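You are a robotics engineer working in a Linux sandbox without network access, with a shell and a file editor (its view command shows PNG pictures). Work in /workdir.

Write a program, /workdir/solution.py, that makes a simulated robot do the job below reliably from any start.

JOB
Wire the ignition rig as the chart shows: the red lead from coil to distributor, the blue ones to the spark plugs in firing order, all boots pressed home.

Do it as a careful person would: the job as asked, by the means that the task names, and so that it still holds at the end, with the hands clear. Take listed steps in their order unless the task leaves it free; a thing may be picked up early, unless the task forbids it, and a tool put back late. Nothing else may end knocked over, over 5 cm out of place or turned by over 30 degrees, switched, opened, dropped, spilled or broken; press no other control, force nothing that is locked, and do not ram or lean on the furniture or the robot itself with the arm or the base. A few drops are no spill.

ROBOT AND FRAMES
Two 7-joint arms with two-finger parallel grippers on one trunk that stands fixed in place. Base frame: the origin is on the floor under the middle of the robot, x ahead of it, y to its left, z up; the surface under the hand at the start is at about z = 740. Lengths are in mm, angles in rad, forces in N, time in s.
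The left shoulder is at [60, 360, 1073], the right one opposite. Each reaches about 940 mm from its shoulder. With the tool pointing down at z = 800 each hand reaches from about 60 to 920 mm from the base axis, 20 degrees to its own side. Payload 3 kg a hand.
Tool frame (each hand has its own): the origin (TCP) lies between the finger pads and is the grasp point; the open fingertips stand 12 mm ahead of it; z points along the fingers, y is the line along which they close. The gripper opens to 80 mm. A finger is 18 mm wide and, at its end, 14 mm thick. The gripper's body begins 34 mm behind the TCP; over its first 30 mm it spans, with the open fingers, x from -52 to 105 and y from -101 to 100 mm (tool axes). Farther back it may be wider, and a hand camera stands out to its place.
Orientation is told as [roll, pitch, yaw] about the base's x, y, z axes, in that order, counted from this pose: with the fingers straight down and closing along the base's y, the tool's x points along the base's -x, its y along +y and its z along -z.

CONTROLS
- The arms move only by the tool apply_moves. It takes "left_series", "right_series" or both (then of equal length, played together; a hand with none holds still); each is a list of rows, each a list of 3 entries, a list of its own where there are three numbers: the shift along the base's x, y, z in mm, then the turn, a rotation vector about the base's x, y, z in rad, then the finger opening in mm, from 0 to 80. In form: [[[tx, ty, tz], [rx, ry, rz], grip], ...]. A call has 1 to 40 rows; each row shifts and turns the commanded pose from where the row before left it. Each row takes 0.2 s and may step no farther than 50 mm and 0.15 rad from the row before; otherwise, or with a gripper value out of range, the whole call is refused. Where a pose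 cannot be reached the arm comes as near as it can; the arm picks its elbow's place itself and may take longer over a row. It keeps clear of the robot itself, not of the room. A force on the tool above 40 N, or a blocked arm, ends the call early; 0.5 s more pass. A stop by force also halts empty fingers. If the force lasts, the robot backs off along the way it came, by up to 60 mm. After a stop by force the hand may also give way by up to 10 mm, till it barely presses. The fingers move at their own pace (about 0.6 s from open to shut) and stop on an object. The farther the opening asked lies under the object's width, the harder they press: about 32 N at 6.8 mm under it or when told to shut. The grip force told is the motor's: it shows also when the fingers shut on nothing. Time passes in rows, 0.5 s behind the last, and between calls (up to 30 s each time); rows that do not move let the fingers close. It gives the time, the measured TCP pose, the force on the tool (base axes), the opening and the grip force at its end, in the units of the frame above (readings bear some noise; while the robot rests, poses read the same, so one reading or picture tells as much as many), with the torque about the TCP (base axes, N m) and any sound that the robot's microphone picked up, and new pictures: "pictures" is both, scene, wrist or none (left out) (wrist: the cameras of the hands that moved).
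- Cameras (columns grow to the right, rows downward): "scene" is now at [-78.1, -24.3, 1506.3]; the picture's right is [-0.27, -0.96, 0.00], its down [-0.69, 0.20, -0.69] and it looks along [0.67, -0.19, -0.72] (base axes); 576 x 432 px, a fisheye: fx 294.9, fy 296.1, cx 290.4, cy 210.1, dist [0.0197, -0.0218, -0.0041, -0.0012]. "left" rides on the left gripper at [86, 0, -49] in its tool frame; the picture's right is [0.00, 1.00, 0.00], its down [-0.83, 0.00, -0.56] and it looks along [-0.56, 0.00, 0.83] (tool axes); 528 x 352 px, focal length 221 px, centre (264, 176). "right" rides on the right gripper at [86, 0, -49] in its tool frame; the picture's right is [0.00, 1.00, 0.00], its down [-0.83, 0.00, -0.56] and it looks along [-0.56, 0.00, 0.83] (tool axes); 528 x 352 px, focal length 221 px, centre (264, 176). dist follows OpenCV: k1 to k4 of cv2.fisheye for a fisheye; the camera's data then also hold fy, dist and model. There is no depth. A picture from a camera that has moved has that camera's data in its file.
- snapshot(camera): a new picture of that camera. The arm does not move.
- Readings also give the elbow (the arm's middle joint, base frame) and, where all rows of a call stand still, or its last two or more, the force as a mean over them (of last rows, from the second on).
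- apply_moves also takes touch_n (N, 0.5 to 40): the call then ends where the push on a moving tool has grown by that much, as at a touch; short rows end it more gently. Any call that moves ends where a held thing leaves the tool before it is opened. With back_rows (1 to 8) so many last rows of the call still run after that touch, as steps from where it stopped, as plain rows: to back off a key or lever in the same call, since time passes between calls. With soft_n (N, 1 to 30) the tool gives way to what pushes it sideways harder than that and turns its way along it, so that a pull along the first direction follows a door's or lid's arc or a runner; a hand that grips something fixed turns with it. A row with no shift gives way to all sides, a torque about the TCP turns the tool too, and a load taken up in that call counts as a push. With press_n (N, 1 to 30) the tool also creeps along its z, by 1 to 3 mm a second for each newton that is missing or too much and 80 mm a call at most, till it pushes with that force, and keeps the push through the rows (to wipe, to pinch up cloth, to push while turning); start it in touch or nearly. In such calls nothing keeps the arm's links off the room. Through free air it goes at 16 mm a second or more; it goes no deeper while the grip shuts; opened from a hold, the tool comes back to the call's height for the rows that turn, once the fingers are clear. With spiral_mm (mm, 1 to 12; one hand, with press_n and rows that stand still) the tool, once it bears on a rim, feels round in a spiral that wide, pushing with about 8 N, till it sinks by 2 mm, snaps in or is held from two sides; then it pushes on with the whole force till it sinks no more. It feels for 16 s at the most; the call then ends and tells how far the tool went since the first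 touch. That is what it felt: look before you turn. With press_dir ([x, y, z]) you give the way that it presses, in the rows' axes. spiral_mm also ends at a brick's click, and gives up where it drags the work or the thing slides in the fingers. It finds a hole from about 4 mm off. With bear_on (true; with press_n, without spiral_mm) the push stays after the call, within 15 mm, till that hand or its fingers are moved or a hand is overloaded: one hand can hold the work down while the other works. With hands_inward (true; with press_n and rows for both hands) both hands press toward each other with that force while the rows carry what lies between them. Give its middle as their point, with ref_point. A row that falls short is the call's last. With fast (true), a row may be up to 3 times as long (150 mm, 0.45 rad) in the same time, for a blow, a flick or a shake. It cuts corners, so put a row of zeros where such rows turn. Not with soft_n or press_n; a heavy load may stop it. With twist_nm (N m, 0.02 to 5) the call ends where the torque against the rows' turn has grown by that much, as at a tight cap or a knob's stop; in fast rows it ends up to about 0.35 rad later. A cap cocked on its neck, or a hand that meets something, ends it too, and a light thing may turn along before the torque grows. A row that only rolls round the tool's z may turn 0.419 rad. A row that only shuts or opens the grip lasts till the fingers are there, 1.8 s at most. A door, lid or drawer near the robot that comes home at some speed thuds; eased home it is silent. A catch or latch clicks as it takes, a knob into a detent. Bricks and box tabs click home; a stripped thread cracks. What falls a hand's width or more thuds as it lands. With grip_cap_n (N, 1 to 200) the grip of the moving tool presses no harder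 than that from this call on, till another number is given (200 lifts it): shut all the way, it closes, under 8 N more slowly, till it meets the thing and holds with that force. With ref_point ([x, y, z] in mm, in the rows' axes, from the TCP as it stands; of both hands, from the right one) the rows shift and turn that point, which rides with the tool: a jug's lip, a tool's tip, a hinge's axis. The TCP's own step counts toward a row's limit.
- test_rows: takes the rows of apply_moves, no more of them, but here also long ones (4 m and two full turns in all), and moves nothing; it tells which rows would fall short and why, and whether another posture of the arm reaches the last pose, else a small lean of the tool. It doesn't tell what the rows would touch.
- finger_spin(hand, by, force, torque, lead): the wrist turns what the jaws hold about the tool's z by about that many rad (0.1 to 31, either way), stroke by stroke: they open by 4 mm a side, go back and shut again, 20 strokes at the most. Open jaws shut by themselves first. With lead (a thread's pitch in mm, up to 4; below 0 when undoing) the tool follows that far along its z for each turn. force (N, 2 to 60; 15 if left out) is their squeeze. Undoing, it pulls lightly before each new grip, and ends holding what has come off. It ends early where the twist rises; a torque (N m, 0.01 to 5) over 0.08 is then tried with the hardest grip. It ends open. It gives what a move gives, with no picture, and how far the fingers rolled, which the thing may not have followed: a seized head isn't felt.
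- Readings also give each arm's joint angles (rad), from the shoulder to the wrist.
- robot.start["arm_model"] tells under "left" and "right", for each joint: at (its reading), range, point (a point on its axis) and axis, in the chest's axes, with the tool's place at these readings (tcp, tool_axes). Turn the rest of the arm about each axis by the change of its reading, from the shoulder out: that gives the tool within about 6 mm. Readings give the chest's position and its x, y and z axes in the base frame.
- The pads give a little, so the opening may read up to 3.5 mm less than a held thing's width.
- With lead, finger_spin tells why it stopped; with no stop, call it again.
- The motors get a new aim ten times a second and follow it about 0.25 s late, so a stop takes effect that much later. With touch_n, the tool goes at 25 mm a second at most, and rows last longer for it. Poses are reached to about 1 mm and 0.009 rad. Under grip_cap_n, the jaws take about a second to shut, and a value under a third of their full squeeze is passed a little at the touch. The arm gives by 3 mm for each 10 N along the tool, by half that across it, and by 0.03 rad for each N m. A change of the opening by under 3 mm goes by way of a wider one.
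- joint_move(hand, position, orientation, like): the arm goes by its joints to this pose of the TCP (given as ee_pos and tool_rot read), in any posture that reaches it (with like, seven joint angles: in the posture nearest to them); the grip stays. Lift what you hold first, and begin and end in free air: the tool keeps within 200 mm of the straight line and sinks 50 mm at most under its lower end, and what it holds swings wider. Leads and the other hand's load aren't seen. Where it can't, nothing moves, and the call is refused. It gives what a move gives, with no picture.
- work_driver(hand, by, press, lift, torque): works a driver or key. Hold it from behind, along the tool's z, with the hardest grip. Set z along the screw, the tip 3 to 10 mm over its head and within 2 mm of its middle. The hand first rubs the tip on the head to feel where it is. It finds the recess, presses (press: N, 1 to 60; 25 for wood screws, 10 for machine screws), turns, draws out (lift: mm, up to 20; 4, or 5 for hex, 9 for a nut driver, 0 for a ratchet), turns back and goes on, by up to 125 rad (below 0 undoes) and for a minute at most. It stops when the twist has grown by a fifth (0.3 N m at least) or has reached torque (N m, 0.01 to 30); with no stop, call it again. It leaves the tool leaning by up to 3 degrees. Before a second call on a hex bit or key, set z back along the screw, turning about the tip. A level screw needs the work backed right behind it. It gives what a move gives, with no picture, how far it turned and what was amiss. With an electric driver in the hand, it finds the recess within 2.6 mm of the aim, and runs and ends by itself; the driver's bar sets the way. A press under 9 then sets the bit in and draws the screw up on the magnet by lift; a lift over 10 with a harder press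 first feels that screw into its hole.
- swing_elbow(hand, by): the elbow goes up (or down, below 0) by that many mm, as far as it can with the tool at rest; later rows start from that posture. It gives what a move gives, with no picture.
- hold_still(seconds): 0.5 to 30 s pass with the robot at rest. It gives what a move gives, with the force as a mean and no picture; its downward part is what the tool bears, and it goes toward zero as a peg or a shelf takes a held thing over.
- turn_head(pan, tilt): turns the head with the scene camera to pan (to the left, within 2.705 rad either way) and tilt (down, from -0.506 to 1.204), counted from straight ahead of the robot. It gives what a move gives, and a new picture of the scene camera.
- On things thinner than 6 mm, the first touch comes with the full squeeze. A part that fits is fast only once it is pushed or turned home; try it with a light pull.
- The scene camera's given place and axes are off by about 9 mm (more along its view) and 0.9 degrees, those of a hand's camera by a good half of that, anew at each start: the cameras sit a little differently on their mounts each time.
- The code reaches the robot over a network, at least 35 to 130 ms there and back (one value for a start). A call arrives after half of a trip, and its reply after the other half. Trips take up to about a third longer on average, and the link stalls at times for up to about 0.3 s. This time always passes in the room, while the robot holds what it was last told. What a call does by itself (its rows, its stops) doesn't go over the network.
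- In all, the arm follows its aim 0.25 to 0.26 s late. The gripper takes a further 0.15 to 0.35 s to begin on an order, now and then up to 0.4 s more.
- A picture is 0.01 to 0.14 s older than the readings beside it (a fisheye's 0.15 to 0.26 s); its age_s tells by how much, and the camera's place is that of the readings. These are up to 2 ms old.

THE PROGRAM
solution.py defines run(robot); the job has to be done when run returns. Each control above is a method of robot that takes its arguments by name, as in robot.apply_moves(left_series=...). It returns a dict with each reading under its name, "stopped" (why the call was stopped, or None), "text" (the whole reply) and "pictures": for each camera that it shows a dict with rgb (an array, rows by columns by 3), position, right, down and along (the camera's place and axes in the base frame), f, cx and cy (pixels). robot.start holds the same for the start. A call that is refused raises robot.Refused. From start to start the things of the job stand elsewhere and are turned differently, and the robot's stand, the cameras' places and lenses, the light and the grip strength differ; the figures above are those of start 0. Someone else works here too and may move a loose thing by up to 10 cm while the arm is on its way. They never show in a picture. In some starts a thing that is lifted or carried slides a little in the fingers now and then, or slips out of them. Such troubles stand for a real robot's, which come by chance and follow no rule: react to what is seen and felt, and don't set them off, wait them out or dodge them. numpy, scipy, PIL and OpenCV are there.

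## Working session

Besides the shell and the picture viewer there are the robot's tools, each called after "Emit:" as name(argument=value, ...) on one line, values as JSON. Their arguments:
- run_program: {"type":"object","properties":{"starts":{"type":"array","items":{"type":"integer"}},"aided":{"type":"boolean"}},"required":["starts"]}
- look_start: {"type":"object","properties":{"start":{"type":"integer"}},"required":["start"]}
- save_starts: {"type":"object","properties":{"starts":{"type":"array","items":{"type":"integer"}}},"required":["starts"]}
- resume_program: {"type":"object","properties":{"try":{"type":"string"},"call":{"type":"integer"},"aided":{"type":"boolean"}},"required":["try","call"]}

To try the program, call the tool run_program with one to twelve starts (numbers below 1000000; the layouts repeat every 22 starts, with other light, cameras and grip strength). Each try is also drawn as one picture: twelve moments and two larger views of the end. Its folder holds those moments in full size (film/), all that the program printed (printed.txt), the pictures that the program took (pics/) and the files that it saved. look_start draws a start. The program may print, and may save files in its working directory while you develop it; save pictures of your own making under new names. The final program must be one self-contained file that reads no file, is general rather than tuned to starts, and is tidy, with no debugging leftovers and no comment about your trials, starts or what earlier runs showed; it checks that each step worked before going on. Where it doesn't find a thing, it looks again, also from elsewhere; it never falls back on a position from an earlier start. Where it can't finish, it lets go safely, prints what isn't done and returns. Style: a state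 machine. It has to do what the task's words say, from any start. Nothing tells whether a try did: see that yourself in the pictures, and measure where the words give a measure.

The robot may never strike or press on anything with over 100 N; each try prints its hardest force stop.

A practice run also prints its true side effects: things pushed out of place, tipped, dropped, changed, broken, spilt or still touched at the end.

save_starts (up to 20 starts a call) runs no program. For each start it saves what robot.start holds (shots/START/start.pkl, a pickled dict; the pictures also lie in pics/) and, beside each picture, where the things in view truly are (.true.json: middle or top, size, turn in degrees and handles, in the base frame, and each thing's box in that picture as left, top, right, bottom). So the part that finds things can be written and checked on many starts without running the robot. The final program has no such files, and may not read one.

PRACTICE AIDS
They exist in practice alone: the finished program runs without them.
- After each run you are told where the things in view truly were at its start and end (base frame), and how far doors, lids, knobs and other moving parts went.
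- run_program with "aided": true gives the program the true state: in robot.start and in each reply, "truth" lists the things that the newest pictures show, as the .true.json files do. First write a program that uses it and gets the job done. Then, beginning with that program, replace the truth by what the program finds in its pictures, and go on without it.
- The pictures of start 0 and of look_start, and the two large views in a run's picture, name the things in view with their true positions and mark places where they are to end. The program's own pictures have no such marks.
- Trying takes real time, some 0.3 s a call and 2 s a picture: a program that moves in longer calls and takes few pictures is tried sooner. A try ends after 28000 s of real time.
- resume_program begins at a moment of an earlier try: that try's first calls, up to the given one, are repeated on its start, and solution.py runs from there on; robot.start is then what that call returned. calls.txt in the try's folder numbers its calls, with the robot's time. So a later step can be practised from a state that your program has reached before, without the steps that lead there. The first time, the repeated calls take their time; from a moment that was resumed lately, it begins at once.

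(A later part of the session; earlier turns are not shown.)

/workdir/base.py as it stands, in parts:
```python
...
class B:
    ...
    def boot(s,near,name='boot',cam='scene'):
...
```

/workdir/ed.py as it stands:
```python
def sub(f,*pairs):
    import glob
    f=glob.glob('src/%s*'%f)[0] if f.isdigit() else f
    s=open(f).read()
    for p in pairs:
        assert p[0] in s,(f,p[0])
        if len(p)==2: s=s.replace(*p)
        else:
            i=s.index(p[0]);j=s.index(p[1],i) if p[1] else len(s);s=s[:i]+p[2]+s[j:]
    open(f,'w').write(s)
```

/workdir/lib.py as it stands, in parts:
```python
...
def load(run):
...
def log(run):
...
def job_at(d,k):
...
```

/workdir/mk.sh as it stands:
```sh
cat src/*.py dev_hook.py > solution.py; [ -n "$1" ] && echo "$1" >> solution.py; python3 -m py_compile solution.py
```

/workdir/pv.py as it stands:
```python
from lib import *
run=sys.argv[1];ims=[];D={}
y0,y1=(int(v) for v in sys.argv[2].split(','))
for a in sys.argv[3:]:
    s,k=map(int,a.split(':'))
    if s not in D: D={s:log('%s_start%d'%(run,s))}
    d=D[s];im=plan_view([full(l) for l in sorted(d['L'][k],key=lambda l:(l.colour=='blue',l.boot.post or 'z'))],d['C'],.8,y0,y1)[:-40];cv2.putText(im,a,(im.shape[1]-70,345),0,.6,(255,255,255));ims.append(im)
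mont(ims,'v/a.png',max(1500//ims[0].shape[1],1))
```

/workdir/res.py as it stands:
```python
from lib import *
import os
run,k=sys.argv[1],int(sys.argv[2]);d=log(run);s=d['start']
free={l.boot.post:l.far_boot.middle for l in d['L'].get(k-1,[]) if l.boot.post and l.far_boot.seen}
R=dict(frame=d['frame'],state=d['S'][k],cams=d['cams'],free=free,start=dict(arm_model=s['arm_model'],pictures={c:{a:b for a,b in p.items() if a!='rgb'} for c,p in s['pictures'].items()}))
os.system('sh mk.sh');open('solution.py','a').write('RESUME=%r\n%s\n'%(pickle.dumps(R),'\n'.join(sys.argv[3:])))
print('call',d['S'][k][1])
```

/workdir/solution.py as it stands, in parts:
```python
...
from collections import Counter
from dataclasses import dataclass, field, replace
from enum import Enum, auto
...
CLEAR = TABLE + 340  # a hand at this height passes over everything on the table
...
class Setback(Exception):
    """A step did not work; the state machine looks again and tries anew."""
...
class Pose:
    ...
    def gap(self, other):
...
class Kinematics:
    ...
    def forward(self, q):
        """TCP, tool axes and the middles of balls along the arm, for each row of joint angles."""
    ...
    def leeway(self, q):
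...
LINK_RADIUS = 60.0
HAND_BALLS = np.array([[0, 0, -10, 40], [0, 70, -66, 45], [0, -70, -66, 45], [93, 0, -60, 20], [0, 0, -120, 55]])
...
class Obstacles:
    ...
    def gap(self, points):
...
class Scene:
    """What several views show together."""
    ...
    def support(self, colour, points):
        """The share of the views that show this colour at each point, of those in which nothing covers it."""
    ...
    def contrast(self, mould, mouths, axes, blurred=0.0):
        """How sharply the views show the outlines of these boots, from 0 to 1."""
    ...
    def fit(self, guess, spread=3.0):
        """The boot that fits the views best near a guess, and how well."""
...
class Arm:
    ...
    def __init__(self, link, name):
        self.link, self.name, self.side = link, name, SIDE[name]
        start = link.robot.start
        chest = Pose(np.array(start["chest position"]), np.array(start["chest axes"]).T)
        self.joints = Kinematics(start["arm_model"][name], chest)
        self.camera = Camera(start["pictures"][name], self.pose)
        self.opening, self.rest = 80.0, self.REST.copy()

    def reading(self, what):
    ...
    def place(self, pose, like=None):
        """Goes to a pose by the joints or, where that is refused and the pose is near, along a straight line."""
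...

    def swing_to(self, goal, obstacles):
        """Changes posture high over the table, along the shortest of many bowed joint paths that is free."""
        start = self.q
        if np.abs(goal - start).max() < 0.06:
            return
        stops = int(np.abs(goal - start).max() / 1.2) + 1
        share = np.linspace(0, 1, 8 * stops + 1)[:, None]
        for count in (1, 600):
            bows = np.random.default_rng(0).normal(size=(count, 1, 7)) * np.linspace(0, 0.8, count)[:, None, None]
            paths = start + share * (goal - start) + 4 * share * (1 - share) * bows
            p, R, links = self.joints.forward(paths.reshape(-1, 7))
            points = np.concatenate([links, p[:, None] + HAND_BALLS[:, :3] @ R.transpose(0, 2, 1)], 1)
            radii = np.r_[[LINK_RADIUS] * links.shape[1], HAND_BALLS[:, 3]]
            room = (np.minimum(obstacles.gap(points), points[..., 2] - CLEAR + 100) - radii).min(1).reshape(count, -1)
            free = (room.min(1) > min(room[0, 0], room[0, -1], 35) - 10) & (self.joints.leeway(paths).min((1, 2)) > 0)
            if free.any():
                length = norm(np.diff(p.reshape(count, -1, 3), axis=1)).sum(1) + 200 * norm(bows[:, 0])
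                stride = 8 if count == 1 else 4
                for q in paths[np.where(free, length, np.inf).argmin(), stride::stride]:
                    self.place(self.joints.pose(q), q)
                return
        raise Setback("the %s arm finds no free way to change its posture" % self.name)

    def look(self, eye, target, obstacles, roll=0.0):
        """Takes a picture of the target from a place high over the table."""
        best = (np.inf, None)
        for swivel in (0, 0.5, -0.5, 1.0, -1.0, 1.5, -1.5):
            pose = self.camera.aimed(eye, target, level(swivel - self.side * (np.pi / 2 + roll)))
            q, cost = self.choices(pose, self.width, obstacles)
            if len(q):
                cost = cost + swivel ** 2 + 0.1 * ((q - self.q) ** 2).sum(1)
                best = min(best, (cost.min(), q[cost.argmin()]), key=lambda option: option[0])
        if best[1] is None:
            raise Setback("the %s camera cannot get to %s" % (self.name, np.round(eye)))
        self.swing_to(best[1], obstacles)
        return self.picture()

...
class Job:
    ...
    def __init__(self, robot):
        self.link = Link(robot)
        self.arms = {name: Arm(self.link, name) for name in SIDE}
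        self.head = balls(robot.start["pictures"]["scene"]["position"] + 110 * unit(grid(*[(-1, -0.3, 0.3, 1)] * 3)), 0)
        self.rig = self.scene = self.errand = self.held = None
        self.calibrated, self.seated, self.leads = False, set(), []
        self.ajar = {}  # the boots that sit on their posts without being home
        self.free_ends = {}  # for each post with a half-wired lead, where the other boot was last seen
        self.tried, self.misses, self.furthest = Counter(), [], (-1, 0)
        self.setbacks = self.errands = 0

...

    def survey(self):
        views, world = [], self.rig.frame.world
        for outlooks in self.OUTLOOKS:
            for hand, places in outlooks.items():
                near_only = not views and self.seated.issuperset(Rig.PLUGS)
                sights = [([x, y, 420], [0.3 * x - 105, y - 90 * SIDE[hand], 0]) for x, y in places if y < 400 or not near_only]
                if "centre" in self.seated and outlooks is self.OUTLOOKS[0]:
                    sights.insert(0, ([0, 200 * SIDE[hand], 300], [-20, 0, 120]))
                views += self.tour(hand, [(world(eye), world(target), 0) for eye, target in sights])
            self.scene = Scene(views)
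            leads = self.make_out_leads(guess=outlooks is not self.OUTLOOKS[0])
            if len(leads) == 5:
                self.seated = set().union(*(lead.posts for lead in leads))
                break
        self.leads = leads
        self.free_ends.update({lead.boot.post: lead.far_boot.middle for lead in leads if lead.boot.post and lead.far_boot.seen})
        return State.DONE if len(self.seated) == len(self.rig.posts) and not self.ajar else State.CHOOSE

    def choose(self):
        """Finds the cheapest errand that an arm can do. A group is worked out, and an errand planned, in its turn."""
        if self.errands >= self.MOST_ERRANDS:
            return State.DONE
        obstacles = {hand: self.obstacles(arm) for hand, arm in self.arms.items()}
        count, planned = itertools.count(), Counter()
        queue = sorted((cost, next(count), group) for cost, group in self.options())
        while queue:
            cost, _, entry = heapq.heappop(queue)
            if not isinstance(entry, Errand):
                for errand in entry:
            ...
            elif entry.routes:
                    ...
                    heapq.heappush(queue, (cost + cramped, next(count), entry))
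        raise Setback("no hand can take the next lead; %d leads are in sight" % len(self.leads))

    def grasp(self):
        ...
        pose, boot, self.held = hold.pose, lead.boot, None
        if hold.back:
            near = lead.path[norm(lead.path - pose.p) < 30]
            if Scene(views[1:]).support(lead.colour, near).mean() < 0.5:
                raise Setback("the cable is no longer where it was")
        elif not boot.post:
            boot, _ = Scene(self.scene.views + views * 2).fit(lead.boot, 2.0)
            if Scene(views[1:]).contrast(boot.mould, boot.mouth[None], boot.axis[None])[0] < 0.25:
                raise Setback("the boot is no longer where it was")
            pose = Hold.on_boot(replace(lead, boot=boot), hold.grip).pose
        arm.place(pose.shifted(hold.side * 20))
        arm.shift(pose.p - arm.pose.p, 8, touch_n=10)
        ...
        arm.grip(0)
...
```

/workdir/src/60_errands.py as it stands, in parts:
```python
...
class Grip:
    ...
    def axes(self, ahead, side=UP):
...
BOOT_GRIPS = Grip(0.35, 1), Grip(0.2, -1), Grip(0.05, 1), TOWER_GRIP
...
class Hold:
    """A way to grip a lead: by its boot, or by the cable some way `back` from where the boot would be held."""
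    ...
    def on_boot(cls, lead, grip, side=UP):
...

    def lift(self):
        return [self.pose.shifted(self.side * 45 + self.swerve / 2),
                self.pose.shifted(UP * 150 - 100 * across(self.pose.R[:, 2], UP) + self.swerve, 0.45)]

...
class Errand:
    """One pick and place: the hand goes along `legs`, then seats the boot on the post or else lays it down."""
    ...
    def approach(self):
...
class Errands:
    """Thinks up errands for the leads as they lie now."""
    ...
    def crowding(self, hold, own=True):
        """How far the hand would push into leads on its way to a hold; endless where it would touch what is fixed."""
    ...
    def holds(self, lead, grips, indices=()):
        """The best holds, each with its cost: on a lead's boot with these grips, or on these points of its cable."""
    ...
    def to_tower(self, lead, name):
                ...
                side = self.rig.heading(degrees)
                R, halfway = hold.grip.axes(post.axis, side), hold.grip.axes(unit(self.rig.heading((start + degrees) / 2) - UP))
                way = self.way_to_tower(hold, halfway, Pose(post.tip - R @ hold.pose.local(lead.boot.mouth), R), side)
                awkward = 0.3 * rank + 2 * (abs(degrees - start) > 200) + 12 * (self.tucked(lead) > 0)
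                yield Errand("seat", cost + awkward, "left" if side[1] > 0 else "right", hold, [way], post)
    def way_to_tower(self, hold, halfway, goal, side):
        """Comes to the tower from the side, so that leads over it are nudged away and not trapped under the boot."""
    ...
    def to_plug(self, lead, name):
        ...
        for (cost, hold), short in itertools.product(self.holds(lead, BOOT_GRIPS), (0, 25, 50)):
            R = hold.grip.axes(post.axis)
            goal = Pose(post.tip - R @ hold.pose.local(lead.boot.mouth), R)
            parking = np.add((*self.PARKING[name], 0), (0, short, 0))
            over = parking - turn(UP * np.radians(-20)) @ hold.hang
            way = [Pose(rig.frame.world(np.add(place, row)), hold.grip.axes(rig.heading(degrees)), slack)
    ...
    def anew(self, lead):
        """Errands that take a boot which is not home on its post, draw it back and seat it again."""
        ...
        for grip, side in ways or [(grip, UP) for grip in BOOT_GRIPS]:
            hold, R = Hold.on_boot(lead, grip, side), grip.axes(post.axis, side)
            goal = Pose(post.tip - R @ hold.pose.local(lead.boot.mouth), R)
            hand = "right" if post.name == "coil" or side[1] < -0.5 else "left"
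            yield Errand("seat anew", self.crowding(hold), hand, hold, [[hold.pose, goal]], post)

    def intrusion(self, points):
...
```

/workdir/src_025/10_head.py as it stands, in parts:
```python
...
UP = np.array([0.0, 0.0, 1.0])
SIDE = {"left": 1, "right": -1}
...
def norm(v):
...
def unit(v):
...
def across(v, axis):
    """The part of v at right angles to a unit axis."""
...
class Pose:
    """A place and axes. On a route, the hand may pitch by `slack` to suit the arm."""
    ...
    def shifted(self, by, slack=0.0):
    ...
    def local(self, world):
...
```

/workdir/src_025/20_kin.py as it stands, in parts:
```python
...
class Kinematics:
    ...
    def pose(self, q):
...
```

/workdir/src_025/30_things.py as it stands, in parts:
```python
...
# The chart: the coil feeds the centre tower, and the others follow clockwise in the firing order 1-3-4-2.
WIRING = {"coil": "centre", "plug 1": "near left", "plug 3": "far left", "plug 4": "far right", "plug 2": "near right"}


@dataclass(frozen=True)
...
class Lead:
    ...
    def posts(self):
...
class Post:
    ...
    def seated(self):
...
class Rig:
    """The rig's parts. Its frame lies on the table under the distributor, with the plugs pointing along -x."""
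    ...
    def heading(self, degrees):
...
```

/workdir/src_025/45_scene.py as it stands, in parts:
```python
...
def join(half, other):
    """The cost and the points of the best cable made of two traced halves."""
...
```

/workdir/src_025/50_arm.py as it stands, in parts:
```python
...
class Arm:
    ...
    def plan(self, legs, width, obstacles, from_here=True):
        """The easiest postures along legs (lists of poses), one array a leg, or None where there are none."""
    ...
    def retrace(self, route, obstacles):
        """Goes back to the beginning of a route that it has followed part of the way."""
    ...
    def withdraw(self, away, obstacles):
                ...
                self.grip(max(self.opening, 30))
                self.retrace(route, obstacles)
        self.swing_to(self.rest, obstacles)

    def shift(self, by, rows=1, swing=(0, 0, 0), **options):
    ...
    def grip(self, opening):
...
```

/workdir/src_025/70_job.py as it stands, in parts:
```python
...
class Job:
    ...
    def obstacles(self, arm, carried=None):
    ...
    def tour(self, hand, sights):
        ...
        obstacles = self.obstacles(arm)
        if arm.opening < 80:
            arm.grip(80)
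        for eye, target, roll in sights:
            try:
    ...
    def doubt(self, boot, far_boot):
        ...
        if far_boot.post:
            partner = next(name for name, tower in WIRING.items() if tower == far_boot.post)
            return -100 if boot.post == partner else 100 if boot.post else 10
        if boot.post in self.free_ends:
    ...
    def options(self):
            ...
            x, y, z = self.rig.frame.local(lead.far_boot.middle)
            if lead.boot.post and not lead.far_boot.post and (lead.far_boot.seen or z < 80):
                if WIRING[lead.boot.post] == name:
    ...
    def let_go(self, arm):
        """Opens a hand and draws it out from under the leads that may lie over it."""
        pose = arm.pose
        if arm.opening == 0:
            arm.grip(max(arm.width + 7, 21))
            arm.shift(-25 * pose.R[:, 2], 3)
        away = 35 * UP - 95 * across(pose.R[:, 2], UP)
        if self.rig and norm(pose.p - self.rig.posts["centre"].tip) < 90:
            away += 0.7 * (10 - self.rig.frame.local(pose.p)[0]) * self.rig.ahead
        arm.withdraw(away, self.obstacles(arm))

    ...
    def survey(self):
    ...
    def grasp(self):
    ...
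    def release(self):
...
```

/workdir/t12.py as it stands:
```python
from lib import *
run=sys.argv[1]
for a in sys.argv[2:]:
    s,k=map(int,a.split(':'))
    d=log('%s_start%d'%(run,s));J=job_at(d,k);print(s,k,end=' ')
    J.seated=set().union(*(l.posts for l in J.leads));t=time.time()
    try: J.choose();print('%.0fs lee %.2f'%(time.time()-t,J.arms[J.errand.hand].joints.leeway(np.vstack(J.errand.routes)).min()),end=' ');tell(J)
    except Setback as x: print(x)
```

```bash
cd /workdir && export OMP_NUM_THREADS=1 && cut -c1-220 runs/026_start79/log.txt; python pv.py 026 420,-200 79:9 79:10 79:11 79:12 79:13 79:14
```

```text
  S9 #553 t894 views 8 cpu 6 b plug 4--273,-43,9@-89R | b plug 2--264,40,9@-88R | b plug 3--189,-12,9@-82R | b plug 1--89,147,9@-25R
E10 draw by cable  right grip 0.05 back 190 cost 3.9 from [-259, 235, 13] to [-272, 246, 23] cpu 1
  S10 #603 t968 views 8 cpu 6 b plug 3--187,-13,9@-82R | b plug 2--263,40,9@-88R | b plug 4--273,-44,9@-90R | b plug 1--112,138,9@-35R
E11 draw by cable  right grip 0.05 back 178 cost 3.7 from [-260, 238, 13] to [-273, 243, 23] cpu 1
     #640 force right [4.4, -1.6, -2.5] [-314, 274, 121]
     #650 force right [6.7, -0.2, -8.2] [-271, 247, 252]
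  S11 #658 t1051 views 8 cpu 7 b plug 2--261,40,9@-86R | b plug 4--273,-45,9@-91R | b plug 3--178,-22,9@-78R | b plug 1--295,112,9@-88R
E12 draw  right grip 0.05 back 0 cost 3.7 from [-296, 114, 17] to [-215, 65, 23] cpu 2
     #689 apply_moves heard=None stopped=stopped in row 8 (right hand): the force on the tool changed by as muc
grasp: a finger has come down on something
  S12 #693 t1108 views 8 cpu 7 b plug 1--295,112,9@-88R | b plug 2--261,40,9@-87R | b plug 4--273,-44,9@-93R | b plug 3--177,-22,9@-80R
E13 draw by cable  right grip 0.05 back 178 cost 3.5 from [-302, 291, 16] to [-268, 235, 23] cpu 3
  S13 #741 t1178 views 8 cpu 7 b plug 2--249,42,9@-79R | b plug 3--176,-22,9@-81R | b plug 4--265,-39,9@-91R | b plug 1--267,81,16@-89R
E14 seat near left left grip 0.72 back 0 cost 3.2 from [-267, 83, 23] to [-20, 30, 149] cpu 2
  S14 #796 t1266 views 8 cpu 7 b plug 2--253,41,9@-83R | b plug 4--265,-39,9@-90R | b plug 3--176,-22,9@-80R
Not done: plug 3 to the far left tower; plug 4 to the far right tower; plug 2 to the near right tower
sim 1266 real 372 cpu 52 setbacks 1 errands 14
```

View /workdir/v/a.png

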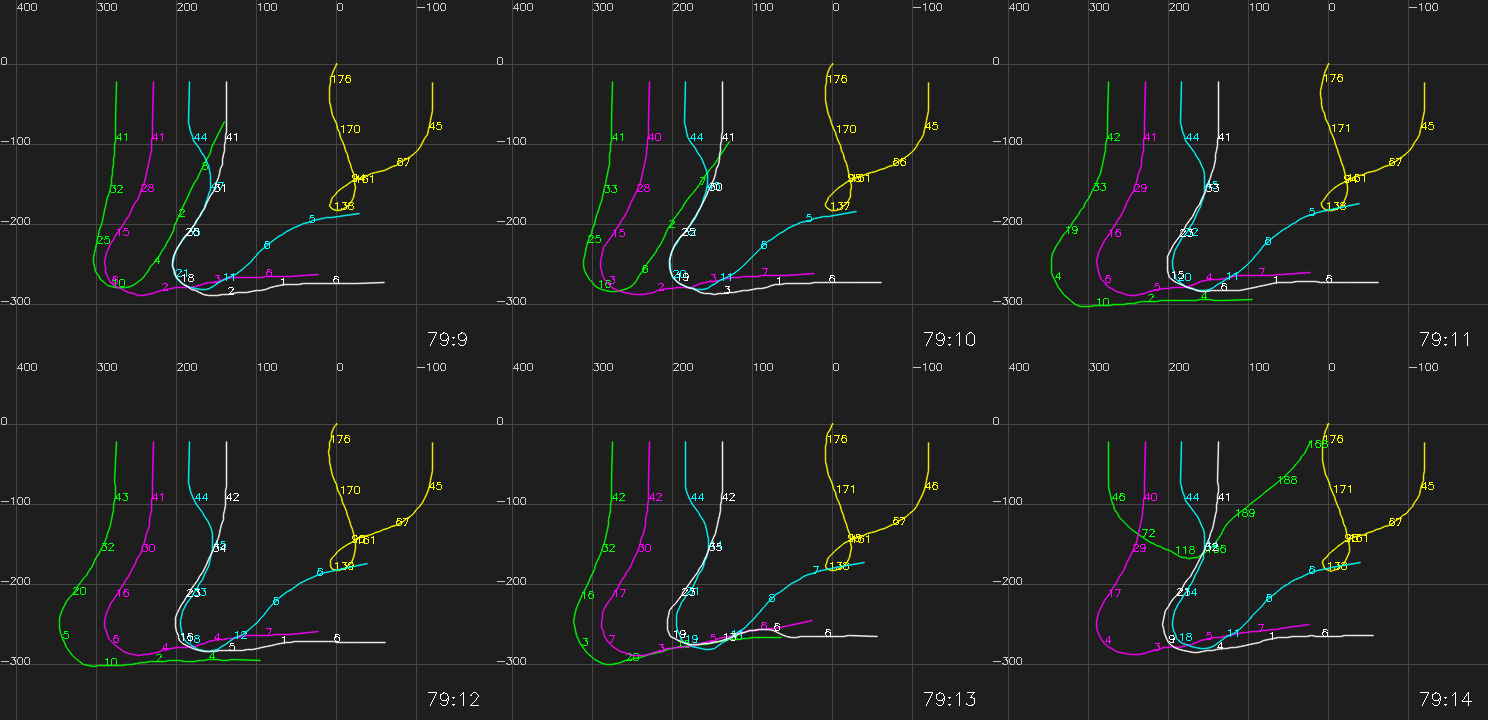

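```bash
cd /workdir && export OMP_NUM_THREADS=1 && python - <<'E'
from ed import sub
sub('60',("-min(tucked, 90) * hold.grip.facing","-min(tucked, 90, 215 - hold.back) * hold.grip.facing"),
("0.1 * max(tucked + 20 - hold.back, 0) * (tucked > 0)","(tucked > 0) * np.interp(hold.back - tucked, (-40, 20, 70, 170), (6, 0, 0, 4))"))
E
python t12.py 025 79:9 79:10 79:19 81:8;python t12.py 026 79:10
cat > t17.py <<'E'
from lib import *
for f in sorted(glob.glob('runs/02[3456]_start*/log.pkl')):
    d=pickle.load(open(f,'rb'));rig=Rig(Pose(*d['frame']));tag=d['views'][-1][0]
    TT=[t for o in d['views'] if o[0]==tag for t in o[6] or [] if 'boot' in t['name']]
    o=[]
    for n,p in rig.posts.items():
        t=min(TT,key=lambda t:norm(np.array(t['centre'])-p.seated().middle));e=np.array(t['centre'])-p.seated().middle
        o.append('%5.1f/%2d'%(-e@p.axis,t['tilt']%90 if t['tilt']%90<45 else 90-t['tilt']%90) if norm(e)<15 else '    -   ')
    print(f[5:-8].ljust(12),' '.join(o))
print(list(rig.posts))
E
python t17.py
```

```text
79 9 1s lee 0.88 draw by cable  right 0.05 190.0 6.1 [-259.  235.   13.] [-273.  255.   23.]
79 10 2s lee 0.69 draw by cable  right 0.05 82.0 6.8 [-158.  187.   13.] [-268.  172.   23.]
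79 19 2s lee 0.65 draw by cable  right 0.05 70.0 5.1 [-130.  200.   13.] [-268.  160.   23.]
81 8 2s lee 0.58 draw by cable  right 0.05 130.0 2.6 [-178.  137.   44.] [-271.  152.   23.]
79 10 2s lee 0.88 draw by cable  right 0.05 178.0 5.4 [-260.  238.   13.] [-273.  243.   23.]
023_start0    -0.5/ 4  -0.5/ 3  -0.5/ 2  -0.5/ 0  -0.5/ 1  -0.9/ 0  -0.8/ 0  -0.8/ 0  -0.7/ 1  -0.5/ 0
023_start1    -1.5/ 3  -1.5/ 2  -1.5/ 4  -1.5/ 1  -1.5/ 1  -1.1/ 0  -1.0/ 0  -1.0/ 0  -0.9/ 0  -0.6/ 1
023_start10   -0.8/ 4  -0.8/ 3   0.2/ 2  -0.8/ 0  -0.8/ 1  -0.7/ 0  -0.7/ 0  -0.6/ 0  -0.6/ 1  -0.5/ 0
023_start11   -0.6/ 3  -0.6/ 3   0.4/ 2  -0.6/ 1  -0.6/ 0  -0.1/ 0  -0.2/ 0  -0.3/ 0  -0.3/ 0  -0.7/ 0
023_start13   -1.1/ 2     -        -        -        -        -      0.2/ 1     -        -     -0.4/ 1
023_start14   -1.4/ 2  -0.4/ 3  -0.4/ 2  -1.4/ 1  -1.4/ 1  -0.7/ 0  -0.7/ 0  -0.7/ 0  -0.8/ 0  -0.8/ 0
023_start18   -1.1/ 4  -1.1/ 4  -0.1/ 3  -0.1/ 4  -1.1/ 0  -0.5/ 0  -0.5/ 0  -0.5/ 0  -0.6/ 1  -0.7/ 0
023_start19   -1.0/ 3  -1.0/ 2  -0.0/ 3  -1.0/ 1  -1.0/ 1  -1.2/ 0  -1.1/ 0  -0.9/ 0  -0.8/ 0  -0.1/ 0
023_start21   -0.4/ 4   0.6/ 3   0.6/ 3  -0.4/ 0  -0.4/ 0  -0.5/ 0  -0.5/ 0  -0.5/ 0  -0.5/ 0  -0.5/ 0
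023_start6    -0.8/ 4   0.2/ 3   0.2/ 2  -0.8/ 2  -0.8/ 1  -0.2/ 0  -0.3/ 0  -0.3/ 0  -0.4/ 0  -0.7/ 0
023_start7    -1.2/ 2  -1.2/ 2  -0.2/ 3  -1.2/ 0  -1.2/ 1  -0.1/ 0  -0.2/ 0  -0.2/ 0  -0.3/ 0  -0.7/ 0
023_start8    -0.1/ 5  -1.1/ 1  -0.1/ 4  -0.1/ 4  -1.1/ 1  -0.5/ 0  -0.5/ 0  -0.5/ 0  -0.5/ 0  -0.6/ 0
024_start46   -1.0/ 3  -1.0/ 3   0.0/ 2  -1.0/ 1  -1.0/ 0  -0.3/ 0  -0.3/ 0  -0.4/ 0  -0.4/ 0  -0.8/ 0
024_start47   -0.7/ 1  -0.7/ 3   0.3/ 3  -0.7/ 0  -0.7/ 1  -0.7/ 0  -0.6/ 0  -0.6/ 0  -0.6/ 0  -0.5/ 0
024_start48   -0.9/ 4  -0.9/ 3   0.1/ 3  -0.9/ 1  -0.9/ 1  -0.2/ 0  -0.2/ 0  -0.3/ 0  -0.3/ 1  -0.5/ 0
024_start49   -0.9/ 4  -0.9/ 2  -0.9/ 1  -0.9/ 1  -0.9/ 1  -0.5/ 0  -0.5/ 1  -0.5/ 1  -0.5/ 0  -0.4/ 1
024_start53   -0.7/ 4  -0.7/ 2  -0.7/ 2  -0.7/ 0  -0.7/ 0  -0.8/ 0  -0.8/ 0  -0.8/ 1  -0.7/ 0  -0.6/ 0
024_start54   -0.6/ 3   0.4/ 3   0.4/ 3  -0.6/ 0  -0.6/ 2  -0.4/ 0  -0.4/ 0  -0.4/ 0  -0.5/ 0   0.4/ 0
024_start56   -0.8/ 3   0.2/ 2   0.2/ 3  -0.8/ 1  -0.8/ 1  -1.4/ 0  -1.3/ 0  -1.2/ 0  -1.1/ 0  -0.5/ 0
024_start57   -0.8/ 4  -0.8/ 1  -0.8/ 1  -0.8/ 2     -     -0.3/ 0  -0.4/ 0  -0.4/ 0  -0.5/ 0  -0.8/ 0
024_start59   -0.5/ 1  -0.5/ 0   0.5/ 2  -0.5/ 3  -0.5/ 2  -0.8/ 0  -0.7/ 0  -0.7/ 0  -0.7/ 0  -0.6/ 0
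024_start60   -1.2/ 1  -0.2/ 3  -0.2/ 2  -1.2/ 0  -1.2/ 1  -0.9/ 0  -0.9/ 0  -0.8/ 0  -0.8/ 0  -0.5/ 0
024_start61   -0.9/ 4  -0.9/ 3   0.1/ 2  -0.9/ 1  -0.9/ 0  -1.3/ 0  -1.2/ 0  -1.1/ 0  -0.9/ 0  -0.2/ 0
024_start64   -1.3/ 3  -1.3/ 1  -0.3/ 1  -1.3/ 1  -1.3/ 1  -1.2/ 0  -1.1/ 0  -1.0/ 0  -0.8/ 0  -0.1/ 0
025_start66   -1.4/ 1  -0.4/ 4  -0.4/ 3  -1.4/ 1  -1.4/ 1  -0.2/ 0  -0.3/ 0  -0.3/ 0  -0.4/ 0  -0.6/ 0
025_start67   -0.9/ 2  -0.9/ 3   0.1/ 2  -0.9/ 0  -0.9/ 1  -1.1/ 0  -1.0/ 0  -0.9/ 0  -0.8/ 0  -0.2/ 1
025_start71   -1.1/ 0  -0.1/ 3  -0.1/ 3  -1.1/ 1  -1.1/ 1  -1.4/ 0  -1.3/ 0  -1.1/ 0  -1.0/ 0  -0.1/ 1
025_start73   -0.3/ 3  -0.3/ 1   0.7/ 3  -0.3/ 0  -0.3/ 1  -0.5/ 0  -0.5/ 0  -0.5/ 0  -0.5/ 0  -0.6/ 0
025_start75   -1.1/ 1  -0.1/ 4  -1.1/ 2  -1.1/ 1  -1.1/ 0  -0.7/ 0  -0.7/ 0  -0.7/ 0  -0.7/ 0  -0.6/ 0
025_start76   -0.5/ 2   0.5/ 3   0.5/ 2  -0.5/ 0  -0.5/ 1  -0.5/ 0  -0.5/ 0  -0.5/ 0  -0.5/ 1  -0.5/ 1
025_start79   -1.0/ 0  -0.0/ 2  -0.0/ 2  -0.0/ 5  -1.0/ 1  -0.3/ 0  -0.3/ 0  -0.4/ 0  -0.4/ 0  -0.6/ 0
025_start80   -1.0/ 2  -1.0/ 1  -0.0/ 4  -1.0/ 0  -1.0/ 1  -0.7/ 0  -0.7/ 0  -0.7/ 0  -0.7/ 0  -0.7/ 0
025_start81   -0.8/ 3  -0.8/ 3   0.2/ 2  -0.8/ 1  -0.8/ 1  -0.7/ 0  -0.6/ 0   0.4/ 0  -0.6/ 1  -0.4/ 1
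025_start83   -1.6/ 2  -1.6/ 3  -0.6/ 2  -1.6/ 0  -1.6/ 2   0.7/ 0   0.5/ 0   0.3/ 0   0.0/ 0  -1.2/ 0
025_start86   -1.2/ 2  -1.2/ 3  -0.2/ 2  -1.2/ 2  -1.2/ 1  -0.2/ 0  -0.3/ 0  -0.4/ 0  -0.5/ 0  -0.8/ 0
025_start87   -1.1/ 1  -1.1/ 3  -0.1/ 2  -1.1/ 1  -1.1/ 1  -0.7/ 0  -0.7/ 0  -0.7/ 0  -0.7/ 0  -0.6/ 0
026_start79   -1.0/ 1  -1.0/ 1     -        -        -      0.7/ 2  -0.3/ 0  -0.4/ 0  -0.4/ 0  -0.6/ 0
['centre', 'near left', 'far left', 'far right', 'near right', 'plug 1', 'plug 2', 'plug 3', 'plug 4', 'coil']
```

```bash
cd /workdir && export OMP_NUM_THREADS=1 && python - <<'E'
from ed import sub
sub('60',
("""    def lift(self):
""","""    def onto(self, post, side=UP):
        \"\"\"The hand's pose that brings the boot's mouth to the tip of a post.\"\"\"
        R = self.grip.axes(post.axis, side)
        return Pose(post.tip - R @ self.pose.local(self.lead.boot.mouth), R)

    def lift(self):
"""),
("""                R, halfway = hold.grip.axes(post.axis, side), hold.grip.axes(unit(self.rig.heading((start + degrees) / 2) - UP))
                way = self.way_to_tower(hold, halfway, Pose(post.tip - R @ hold.pose.local(lead.boot.mouth), R), side)
""","""                halfway = hold.grip.axes(unit(self.rig.heading((start + degrees) / 2) - UP))
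                way = self.way_to_tower(hold, halfway, hold.onto(post, side), side)
"""),
("""            R = hold.grip.axes(post.axis)
            goal = Pose(post.tip - R @ hold.pose.local(lead.boot.mouth), R)
            parking = np.add((*self.PARKING[name], 0), (0, short, 0))
""","""            goal, parking = hold.onto(post), np.add((*self.PARKING[name], 0), (0, short, 0))
"""),
("""            hold, R = Hold.on_boot(lead, grip, side), grip.axes(post.axis, side)
            goal = Pose(post.tip - R @ hold.pose.local(lead.boot.mouth), R)
            hand = "right" if post.name == "coil" or side[1] < -0.5 else "left"
            yield Errand("seat anew", self.crowding(hold), hand, hold, [[hold.pose, goal]], post)
""","""            hold, hand = Hold.on_boot(lead, grip, side), "right" if post.name == "coil" or side[1] < -0.5 else "left"
            yield Errand("seat anew", self.crowding(hold), hand, hold, [[hold.pose, hold.onto(post, side)]], post)

    def back_to_plug(self, lead):
        \"\"\"Errands that put a boot which has come off back on, while the lead's other end stays on its tower.\"\"\"
        post = self.rig.posts[FEEDS[lead.far_boot.post]]
        for (cost, hold), hand in itertools.product(self.holds(lead, BOOT_GRIPS), SIDE):
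            goal = hold.onto(post)
            way = [hold.lift()[0], goal.shifted(40 * (UP - post.axis)), goal.shifted(-15 * post.axis)]
            yield Errand("seat", cost, hand, hold, [way], post)
"""))
sub('30',("""near right"}
""","""near right"}
FEEDS = {tower: name for name, tower in WIRING.items()}
"""))
sub('70',("""            partner = next(name for name, tower in WIRING.items() if tower == far_boot.post)
            return -100 if boot.post == partner else""","""            return -100 if boot.post == FEEDS[far_boot.post] else"""),
("""            if lead.boot.post and not lead.far_boot.post and (""","""            if lead.far_boot.post and not lead.boot.post:
                groups.append((0, errands.back_to_plug(lead)))
            elif lead.boot.post and not lead.far_boot.post and ("""))
E
sed -i 's/FEEDS/PARTNER/g' src/*.py
cat > pre1.txt <<'E'
LIMITS=4,22
def PRE(J):
    J.survey();E=Errands(J.rig,J.leads,J.obstacles(None),[])
    lead=[l for l in J.leads if l.boot.post==OFFP][0]
    for e in sorted(E.anew(lead),key=lambda e:e.cost):
        a=J.arms[e.hand];e.routes=a.plan(e.approach()+e.legs,e.hold.opening,J.obstacles(a),from_here=False)
        if e.routes: break
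    J.errand=e;J.grasp();a.shift([-60,0,0],6);a.shift([-20,0,-10],3);J.release();J.errands+=1
E
python res.py 025_start87 14 "OFFP='plug 1'" "$(cat pre1.txt)"; grep -c refused runs/025_start87/log.txt
```

```text
call 819
0
```

Emit:
resume_program(try="025_start87", call=819, aided=true)

```text
start 87: the program crashed; ended at 1295 s after 41 calls; force stops 1, the hardest at 40 N; side effects: ig lead2 b is still touched; ig lead2 a does not stay where it was left; picture: runs/027_start87/film.png
truly, at the start (base frame, mm): blue ignition lead middle [443.0, 274.0, 744.0]; black tower boot middle [563.0, 208.0, 749.0], turned -105.0 degrees; orange plug boot middle [574.0, 274.0, 748.0], turned -105.0 degrees; blue ignition lead middle [392.0, 96.0, 744.0]; black tower boot middle [527.0, 73.0, 749.0], turned -86.0 degrees; orange plug boot middle [516.0, 138.0, 748.0], turned -86.0 degrees; blue ignition lead middle [385.0, -59.0, 744.0]; black tower boot middle [522.0, -62.0, 749.0], turned -78.0 degrees; orange plug boot middle [501.0, 1.0, 748.0], turned -78.0 degrees; blue ignition lead middle [454.0, -189.0, 744.0]; black tower boot middle [587.0, -171.0, 749.0], turned -67.0 degrees; orange plug boot middle [563.0, -119.0, 748.0], turned -72.0 degrees; red ignition lead middle [450.0, -277.0, 750.0]; black tower boot middle [559.0, -342.0, 750.0], turned 50.0 degrees; black tower boot middle [569.0, -318.0, 751.0], turned 80.0 degrees; wiring chart middle [832.0, 29.0, 873.0], turned -90.0 degrees
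truly, at the end (base frame, mm): blue ignition lead middle [557.0, -64.0, 864.0]; black tower boot middle [679.0, -132.0, 860.0], turned 164.0 degrees; orange plug boot middle [610.0, 27.0, 785.0], turned -90.0 degrees; blue ignition lead middle [600.0, -9.0, 876.0]; orange plug boot middle [610.0, 73.0, 785.0], turned -90.0 degrees; blue ignition lead middle [527.0, 101.0, 978.0]; black tower boot middle [633.0, -84.0, 862.0], turned -3.0 degrees; orange plug boot middle [415.0, 310.0, 1079.0], turned 23.0 degrees; blue ignition lead middle [543.0, -9.0, 864.0]; black tower boot middle [634.0, -133.0, 860.0], turned 178.0 degrees; orange plug boot middle [610.0, 119.0, 785.0], turned -89.0 degrees; red ignition lead middle [550.0, -141.0, 861.0]; black tower boot middle [617.0, -230.0, 785.0], turned 88.0 degrees; black tower boot middle [657.0, -110.0, 860.0], turned -2.0 degrees
     #860 force left [10.3, -20.5, -11.2] [-248, 423, 358]
sim 1295 real 45 cpu 7 setbacks 0 errands 14
Traceback (most recent call last):
  File "solution.py", line 1685, in run
    PRE(J)
    ~~~^^^
  File "solution.py", line 1704, in PRE
    J.errand=e;J.grasp();a.shift([-60,0,0],6);a.shift([-20,0,-10],3);J.release();J.errands+=1
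                                                                     ~~~~~~~~~^^
  File "solution.py", line 1661, in g
    at=n[0];r=f(self);c=time.process_time()-c
              ~^^^^^^
  File "solution.py", line 1594, in release
    self.let_go(self.arms[self.errand.hand])
    ~~~~~~~~~~~^^^^^^^^^^^^^^^^^^^^^^^^^^^^^
  File "solution.py", line 1448, in let_go
    arm.withdraw(away, self.obstacles(arm))
    ~~~~~~~~~~~~^^^^^^^^^^^^^^^^^^^^^^^^^^^
  File "solution.py", line 996, in withdraw
    self.swing_to(self.rest, obstacles)
    ~~~~~~~~~~~~~^^^^^^^^^^^^^^^^^^^^^^
  File "solution.py", line 947, in swing_to
    self.place(self.joints.pose(q), q)
    ~~~~~~~~~~^^^^^^^^^^^^^^^^^^^^^^^^
  File "solution.py", line 898, in place
    raise Snag(reply["stopped"] or "the %s hand is caught on something" % self.name)
<run_path>.Snag: stopped (left hand): the force on the tool passed its limit at 40 N (the readings are from after the stop); the commanded pose is now the measured one
```

```bash
cd /workdir && export OMP_NUM_THREADS=1 && cut -c1-220 runs/027_start87/log.txt
```

```text
  S14 #819 t1268 views 8 cpu 5 
     #853 apply_moves heard=pop stopped=None
     #860 joint_move heard=None stopped=stopped (left hand): the force on the tool passed its limit at 40 N (t
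     #860 force left [10.3, -20.5, -11.2] [-248, 423, 358]
sim 1295 real 45 cpu 7 setbacks 0 errands 14
```

```bash
cd /workdir && export OMP_NUM_THREADS=1 && python - <<'E'
from ed import sub
sub('70',
("""        if arm.opening < 80:
            arm.grip(80)
""",""),
("""        pose = arm.pose
        if arm.opening == 0:
            arm.grip(max(arm.width + 7, 21))
            arm.shift(-25 * pose.R[:, 2], 3)
        away = 35 * UP - 95 * across(pose.R[:, 2], UP)
        if self.rig and norm(pose.p - self.rig.posts["centre"].tip) < 90:
            away += 0.7 * (10 - self.rig.frame.local(pose.p)[0]) * self.rig.ahead
""","""        pose, shut = arm.pose, arm.opening == 0
        if shut:
            arm.grip(max(arm.width + 7, 21))
            arm.shift(-25 * pose.R[:, 2], 3)
        away = 35 * UP - 95 * across(pose.R[:, 2], UP)
        if self.rig and norm(pose.p - self.rig.posts["centre"].tip) < 90:
            away += 0.7 * (10 - self.rig.frame.local(pose.p)[0]) * self.rig.ahead
        elif shut:
            arm.grip(45)  # a bent lead may jam between half-open fingers
"""))
sub('50',("""                self.retrace(route, obstacles)
        self.swing_to""","""                self.retrace(route, obstacles)
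        self.grip(80)
        self.swing_to"""))
E
python res.py 025_start87 14 "OFFP='plug 1'" "$(cat pre1.txt)"
```

```text
call 819
```

Emit:
resume_program(try="025_start87", call=819, aided=true)

```text
start 87: the program ran to its end; ended at 1439 s after 136 calls; force stops 0; side effects: none; picture: runs/028_start87/film.png
truly, at the start (base frame, mm): blue ignition lead middle [443.0, 274.0, 744.0]; black tower boot middle [563.0, 208.0, 749.0], turned -105.0 degrees; orange plug boot middle [574.0, 274.0, 748.0], turned -105.0 degrees; blue ignition lead middle [392.0, 96.0, 744.0]; black tower boot middle [527.0, 73.0, 749.0], turned -86.0 degrees; orange plug boot middle [516.0, 138.0, 748.0], turned -86.0 degrees; blue ignition lead middle [385.0, -59.0, 744.0]; black tower boot middle [522.0, -62.0, 749.0], turned -78.0 degrees; orange plug boot middle [501.0, 1.0, 748.0], turned -78.0 degrees; blue ignition lead middle [454.0, -189.0, 744.0]; black tower boot middle [587.0, -171.0, 749.0], turned -67.0 degrees; orange plug boot middle [563.0, -119.0, 748.0], turned -72.0 degrees; red ignition lead middle [450.0, -277.0, 750.0]; black tower boot middle [559.0, -342.0, 750.0], turned 50.0 degrees; black tower boot middle [569.0, -318.0, 751.0], turned 80.0 degrees; wiring chart middle [832.0, 29.0, 873.0], turned -90.0 degrees
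truly, at the end (base frame, mm): blue ignition lead middle [557.0, -64.0, 864.0]; black tower boot middle [679.0, -132.0, 860.0], turned 164.0 degrees; orange plug boot middle [610.0, 27.0, 785.0], turned -90.0 degrees; blue ignition lead middle [585.0, -7.0, 860.0]; black tower boot middle [679.0, -87.0, 861.0], turned 14.0 degrees; orange plug boot middle [610.0, 73.0, 785.0], turned -90.0 degrees; blue ignition lead middle [543.0, 13.0, 855.0]; black tower boot middle [634.0, -87.0, 860.0], turned -2.0 degrees; orange plug boot middle [610.0, 164.0, 785.0], turned -88.0 degrees; blue ignition lead middle [544.0, -5.0, 864.0]; black tower boot middle [634.0, -132.0, 860.0], turned 178.0 degrees; orange plug boot middle [610.0, 119.0, 785.0], turned -89.0 degrees; red ignition lead middle [550.0, -141.0, 861.0]; black tower boot middle [617.0, -230.0, 785.0], turned 88.0 degrees; black tower boot middle [657.0, -110.0, 860.0], turned -2.0 degrees
All five leads are wired and pressed home.
sim 1439 real 134 cpu 26 setbacks 1 errands 16
```

```bash
cd /workdir && export OMP_NUM_THREADS=1 && cut -c1-220 runs/028_start87/log.txt
```

```text
  S14 #819 t1266 views 8 cpu 6 
     #851 apply_moves heard=pop stopped=None
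  S15 #860 t1328 views 8 cpu 6 b -48,195,8@0-near leftR
choose: no hand can take the next lead; 5 leads are in sight
  S15 #883 t1370 views 11 cpu 6 b -38,222,62@29-near leftR
E16 seat plug 1 left grip 0.35 back 0 cost 0.0 from [-38, 222, 70] to [-89, 275, 52] cpu 0
    gripped w 16.1 true-held [-0.  -0.2 -0.2] tilt 100 vs 79
  S16 #933 t1439 views 8 cpu 5 
All five leads are wired and pressed home.
sim 1439 real 134 cpu 26 setbacks 1 errands 16
```

```bash
cd /workdir && grep -h "^view left" runs/02[2345]_start*/log.txt | sed 's/[-0-9. ]\+\]/N/g' | sort | uniq -c | sort -rn; grep -c "^view left" runs/02[345]_start*/log.txt | grep -v ":0"; grep -h "^release\|^recover\|^survey\|^choose\|^find" runs/02[12345]_start*/log.txt | sort | uniq -c
```

```text
      2 view left out: the left camera cannot get to [N
runs/023_start8/log.txt:1
      7 choose: no hand can take the next lead
      8 choose: no hand can take the next lead; 5 leads are in sight
      3 recover: stopped (left hand): the force on the tool passed its limit at 49 N (the readings are from after the stop); the commanded pose is now the measured one
      1 recover: stopped (left hand): the force on the tool passed its limit at 51 N (the readings are from after the stop); the commanded pose is now the measured one
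      1 recover: stopped (left hand): the force on the tool passed its limit at 53 N (the readings are from after the stop); the commanded pose is now the measured one
      1 recover: stopped (left hand): the force on the tool passed its limit at 57 N (the readings are from after the stop); the commanded pose is now the measured one
      1 recover: stopped (left hand): the force on the tool passed its limit at 65 N (the readings are from after the stop); the commanded pose is now the measured one
      1 recover: stopped (right hand): the force on the tool passed its limit at 45 N (the readings are from after the stop); the commanded pose is now the measured one
      3 recover: stopped (right hand): the force on the tool passed its limit at 47 N (the readings are from after the stop); the commanded pose is now the measured one
      1 recover: stopped (right hand): the force on the tool passed its limit at 52 N (the readings are from after the stop); the commanded pose is now the measured one
      1 recover: stopped (right hand): the force on the tool passed its limit at 54 N (the readings are from after the stop); the commanded pose is now the measured one
      1 release: stopped (left hand): the force on the tool passed its limit at 48 N (the readings are from after the stop); the commanded pose is now the measured one
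      1 release: stopped (right hand): the held thing left the tool; the commanded pose is now the measured one
      2 survey: only 3 leads are in sight
     34 survey: only 4 leads are in sight
```

```bash
cd /workdir && export OMP_NUM_THREADS=1 && python - <<'E'
from ed import sub
sub('50',("    def swing_to(self, goal, obstacles):","    def look(",'''    def bowed_way(self, goal, sizes, obstacles):
        """The stops on the shortest free one of many joint paths, bowed by these amounts; none where none is free."""
        start, count = self.q, len(sizes)
        stops = int(np.abs(goal - start).max() / 1.2) + 1
        share = np.linspace(0, 1, 8 * stops + 1)[:, None]
        bows = self.random.normal(size=(count, 1, 7)) * sizes[:, None, None]
        paths = start + share * (goal - start) + 4 * share * (1 - share) * bows
        p, R, links = self.joints.forward(paths.reshape(-1, 7))
        points = np.concatenate([links, p[:, None] + HAND_BALLS[:, :3] @ R.transpose(0, 2, 1)], 1)
        radii = np.r_[[LINK_RADIUS] * links.shape[1], HAND_BALLS[:, 3]]
        room = (np.minimum(obstacles.gap(points), points[..., 2] - CLEAR + 100) - radii).min(1).reshape(count, -1)
        free = (room.min(1) > min(room[0, 0], room[0, -1], 35) - 10) & (self.joints.leeway(paths).min((1, 2)) > 0)
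        length = norm(np.diff(p.reshape(count, -1, 3), axis=1)).sum(1) + 200 * norm(bows[:, 0])
        stride = 4 if sizes.any() else 8
        return list(paths[np.where(free, length, np.inf).argmin(), stride::stride]) if free.any() else []

    def swing_to(self, goal, obstacles):
        """Changes posture high over the table: evenly or, where that way is blocked or refused, along a bow."""
        if np.abs(goal - self.q).max() < 0.06:
            return
        for sizes in (np.zeros(1), np.linspace(0, 0.8, 600), np.linspace(0.4, 0.8, 600)):
            way = self.bowed_way(goal, sizes, obstacles)
            with suppress(Refusal):
                for q in way:
                    self.place(self.joints.pose(q), q)
                if way:
                    return
        raise Setback("the %s arm finds no free way to change its posture" % self.name)

'''),
("""        self.opening, self.rest = 80.0, self.REST.copy()
""","""        self.opening, self.rest, self.random = 80.0, self.REST.copy(), np.random.default_rng(0)
"""),
("(self.joints.leeway(paths).min((1, 2)) > 0)","(self.joints.leeway(paths[:, 1:]).min((1, 2)) > 0)"))
sub('10',("from dataclasses","from contextlib import suppress\nfrom dataclasses"))
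sub('70',("""        self.calibrated, self.seated, self.leads = False, set(), []
""","""        self.calibrated = self.puzzled = False
        self.seated, self.leads = set(), []
"""),
("""            if len(leads) == 5:
""","""            if len(leads) == 5 and not (self.puzzled and first):
"""),
("""        for outlooks in self.OUTLOOKS:
            for hand""","""        for outlooks in self.OUTLOOKS:
            first = outlooks is self.OUTLOOKS[0]
            for hand"""),
("""and outlooks is self.OUTLOOKS[0]:
                    sights""","""and first:
                    sights"""),
("guess=outlooks is not self.OUTLOOKS[0]","guess=not first"),
("""        self.leads = leads
""","""        self.leads, self.puzzled = leads, False
"""),
("""    def survey(self):
""","""    def survey(self):
        \"\"\"Finds the leads. Where one is missing, or the last survey led nowhere, it also looks from other places.\"\"\"
"""),
("""        raise Setback("no hand can""","""        self.puzzled = True
        raise Setback("no hand can"""),
("""        if hold.back:
            near = lead.path""","""        arm.place(pose.shifted(hold.side * 20))""","""        if hold.back:
            self.puzzled = Scene(views[1:]).support(lead.colour, lead.path[norm(lead.path - pose.p) < 30]).mean() < 0.5
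        elif not boot.post:
            boot, _ = Scene(self.scene.views + views * 2).fit(lead.boot, 2.0)
            self.puzzled = Scene(views[1:]).contrast(boot.mould, boot.mouth[None], boot.axis[None])[0] < 0.25
            pose = Hold.on_boot(replace(lead, boot=boot), hold.grip).pose
        if self.puzzled:
            raise Setback("the lead is no longer where it was")
"""))
E
sh mk.sh "LIMITS=14,36" && python -m pyflakes solution.py 2>&1 | head; rm -rf src_029; cp -r src src_029; python - <<'E'
from lib import *
d=log('025_start87');J=job_at(d,3);a=J.arms['left']
print(len(a.bowed_way(np.array([.4,.3,0,1.5,0,1.3,.5]),np.zeros(1),J.obstacles(a))),len(a.bowed_way(np.array([.4,.3,0,1.5,0,1.3,.5]),np.linspace(.4,.8,600),J.obstacles(a))))
E
df -h . | tail -1
```

```text
python3.13: No module named pyflakes
2 4
/dev/vda        252G   13G   70G  15% /
```

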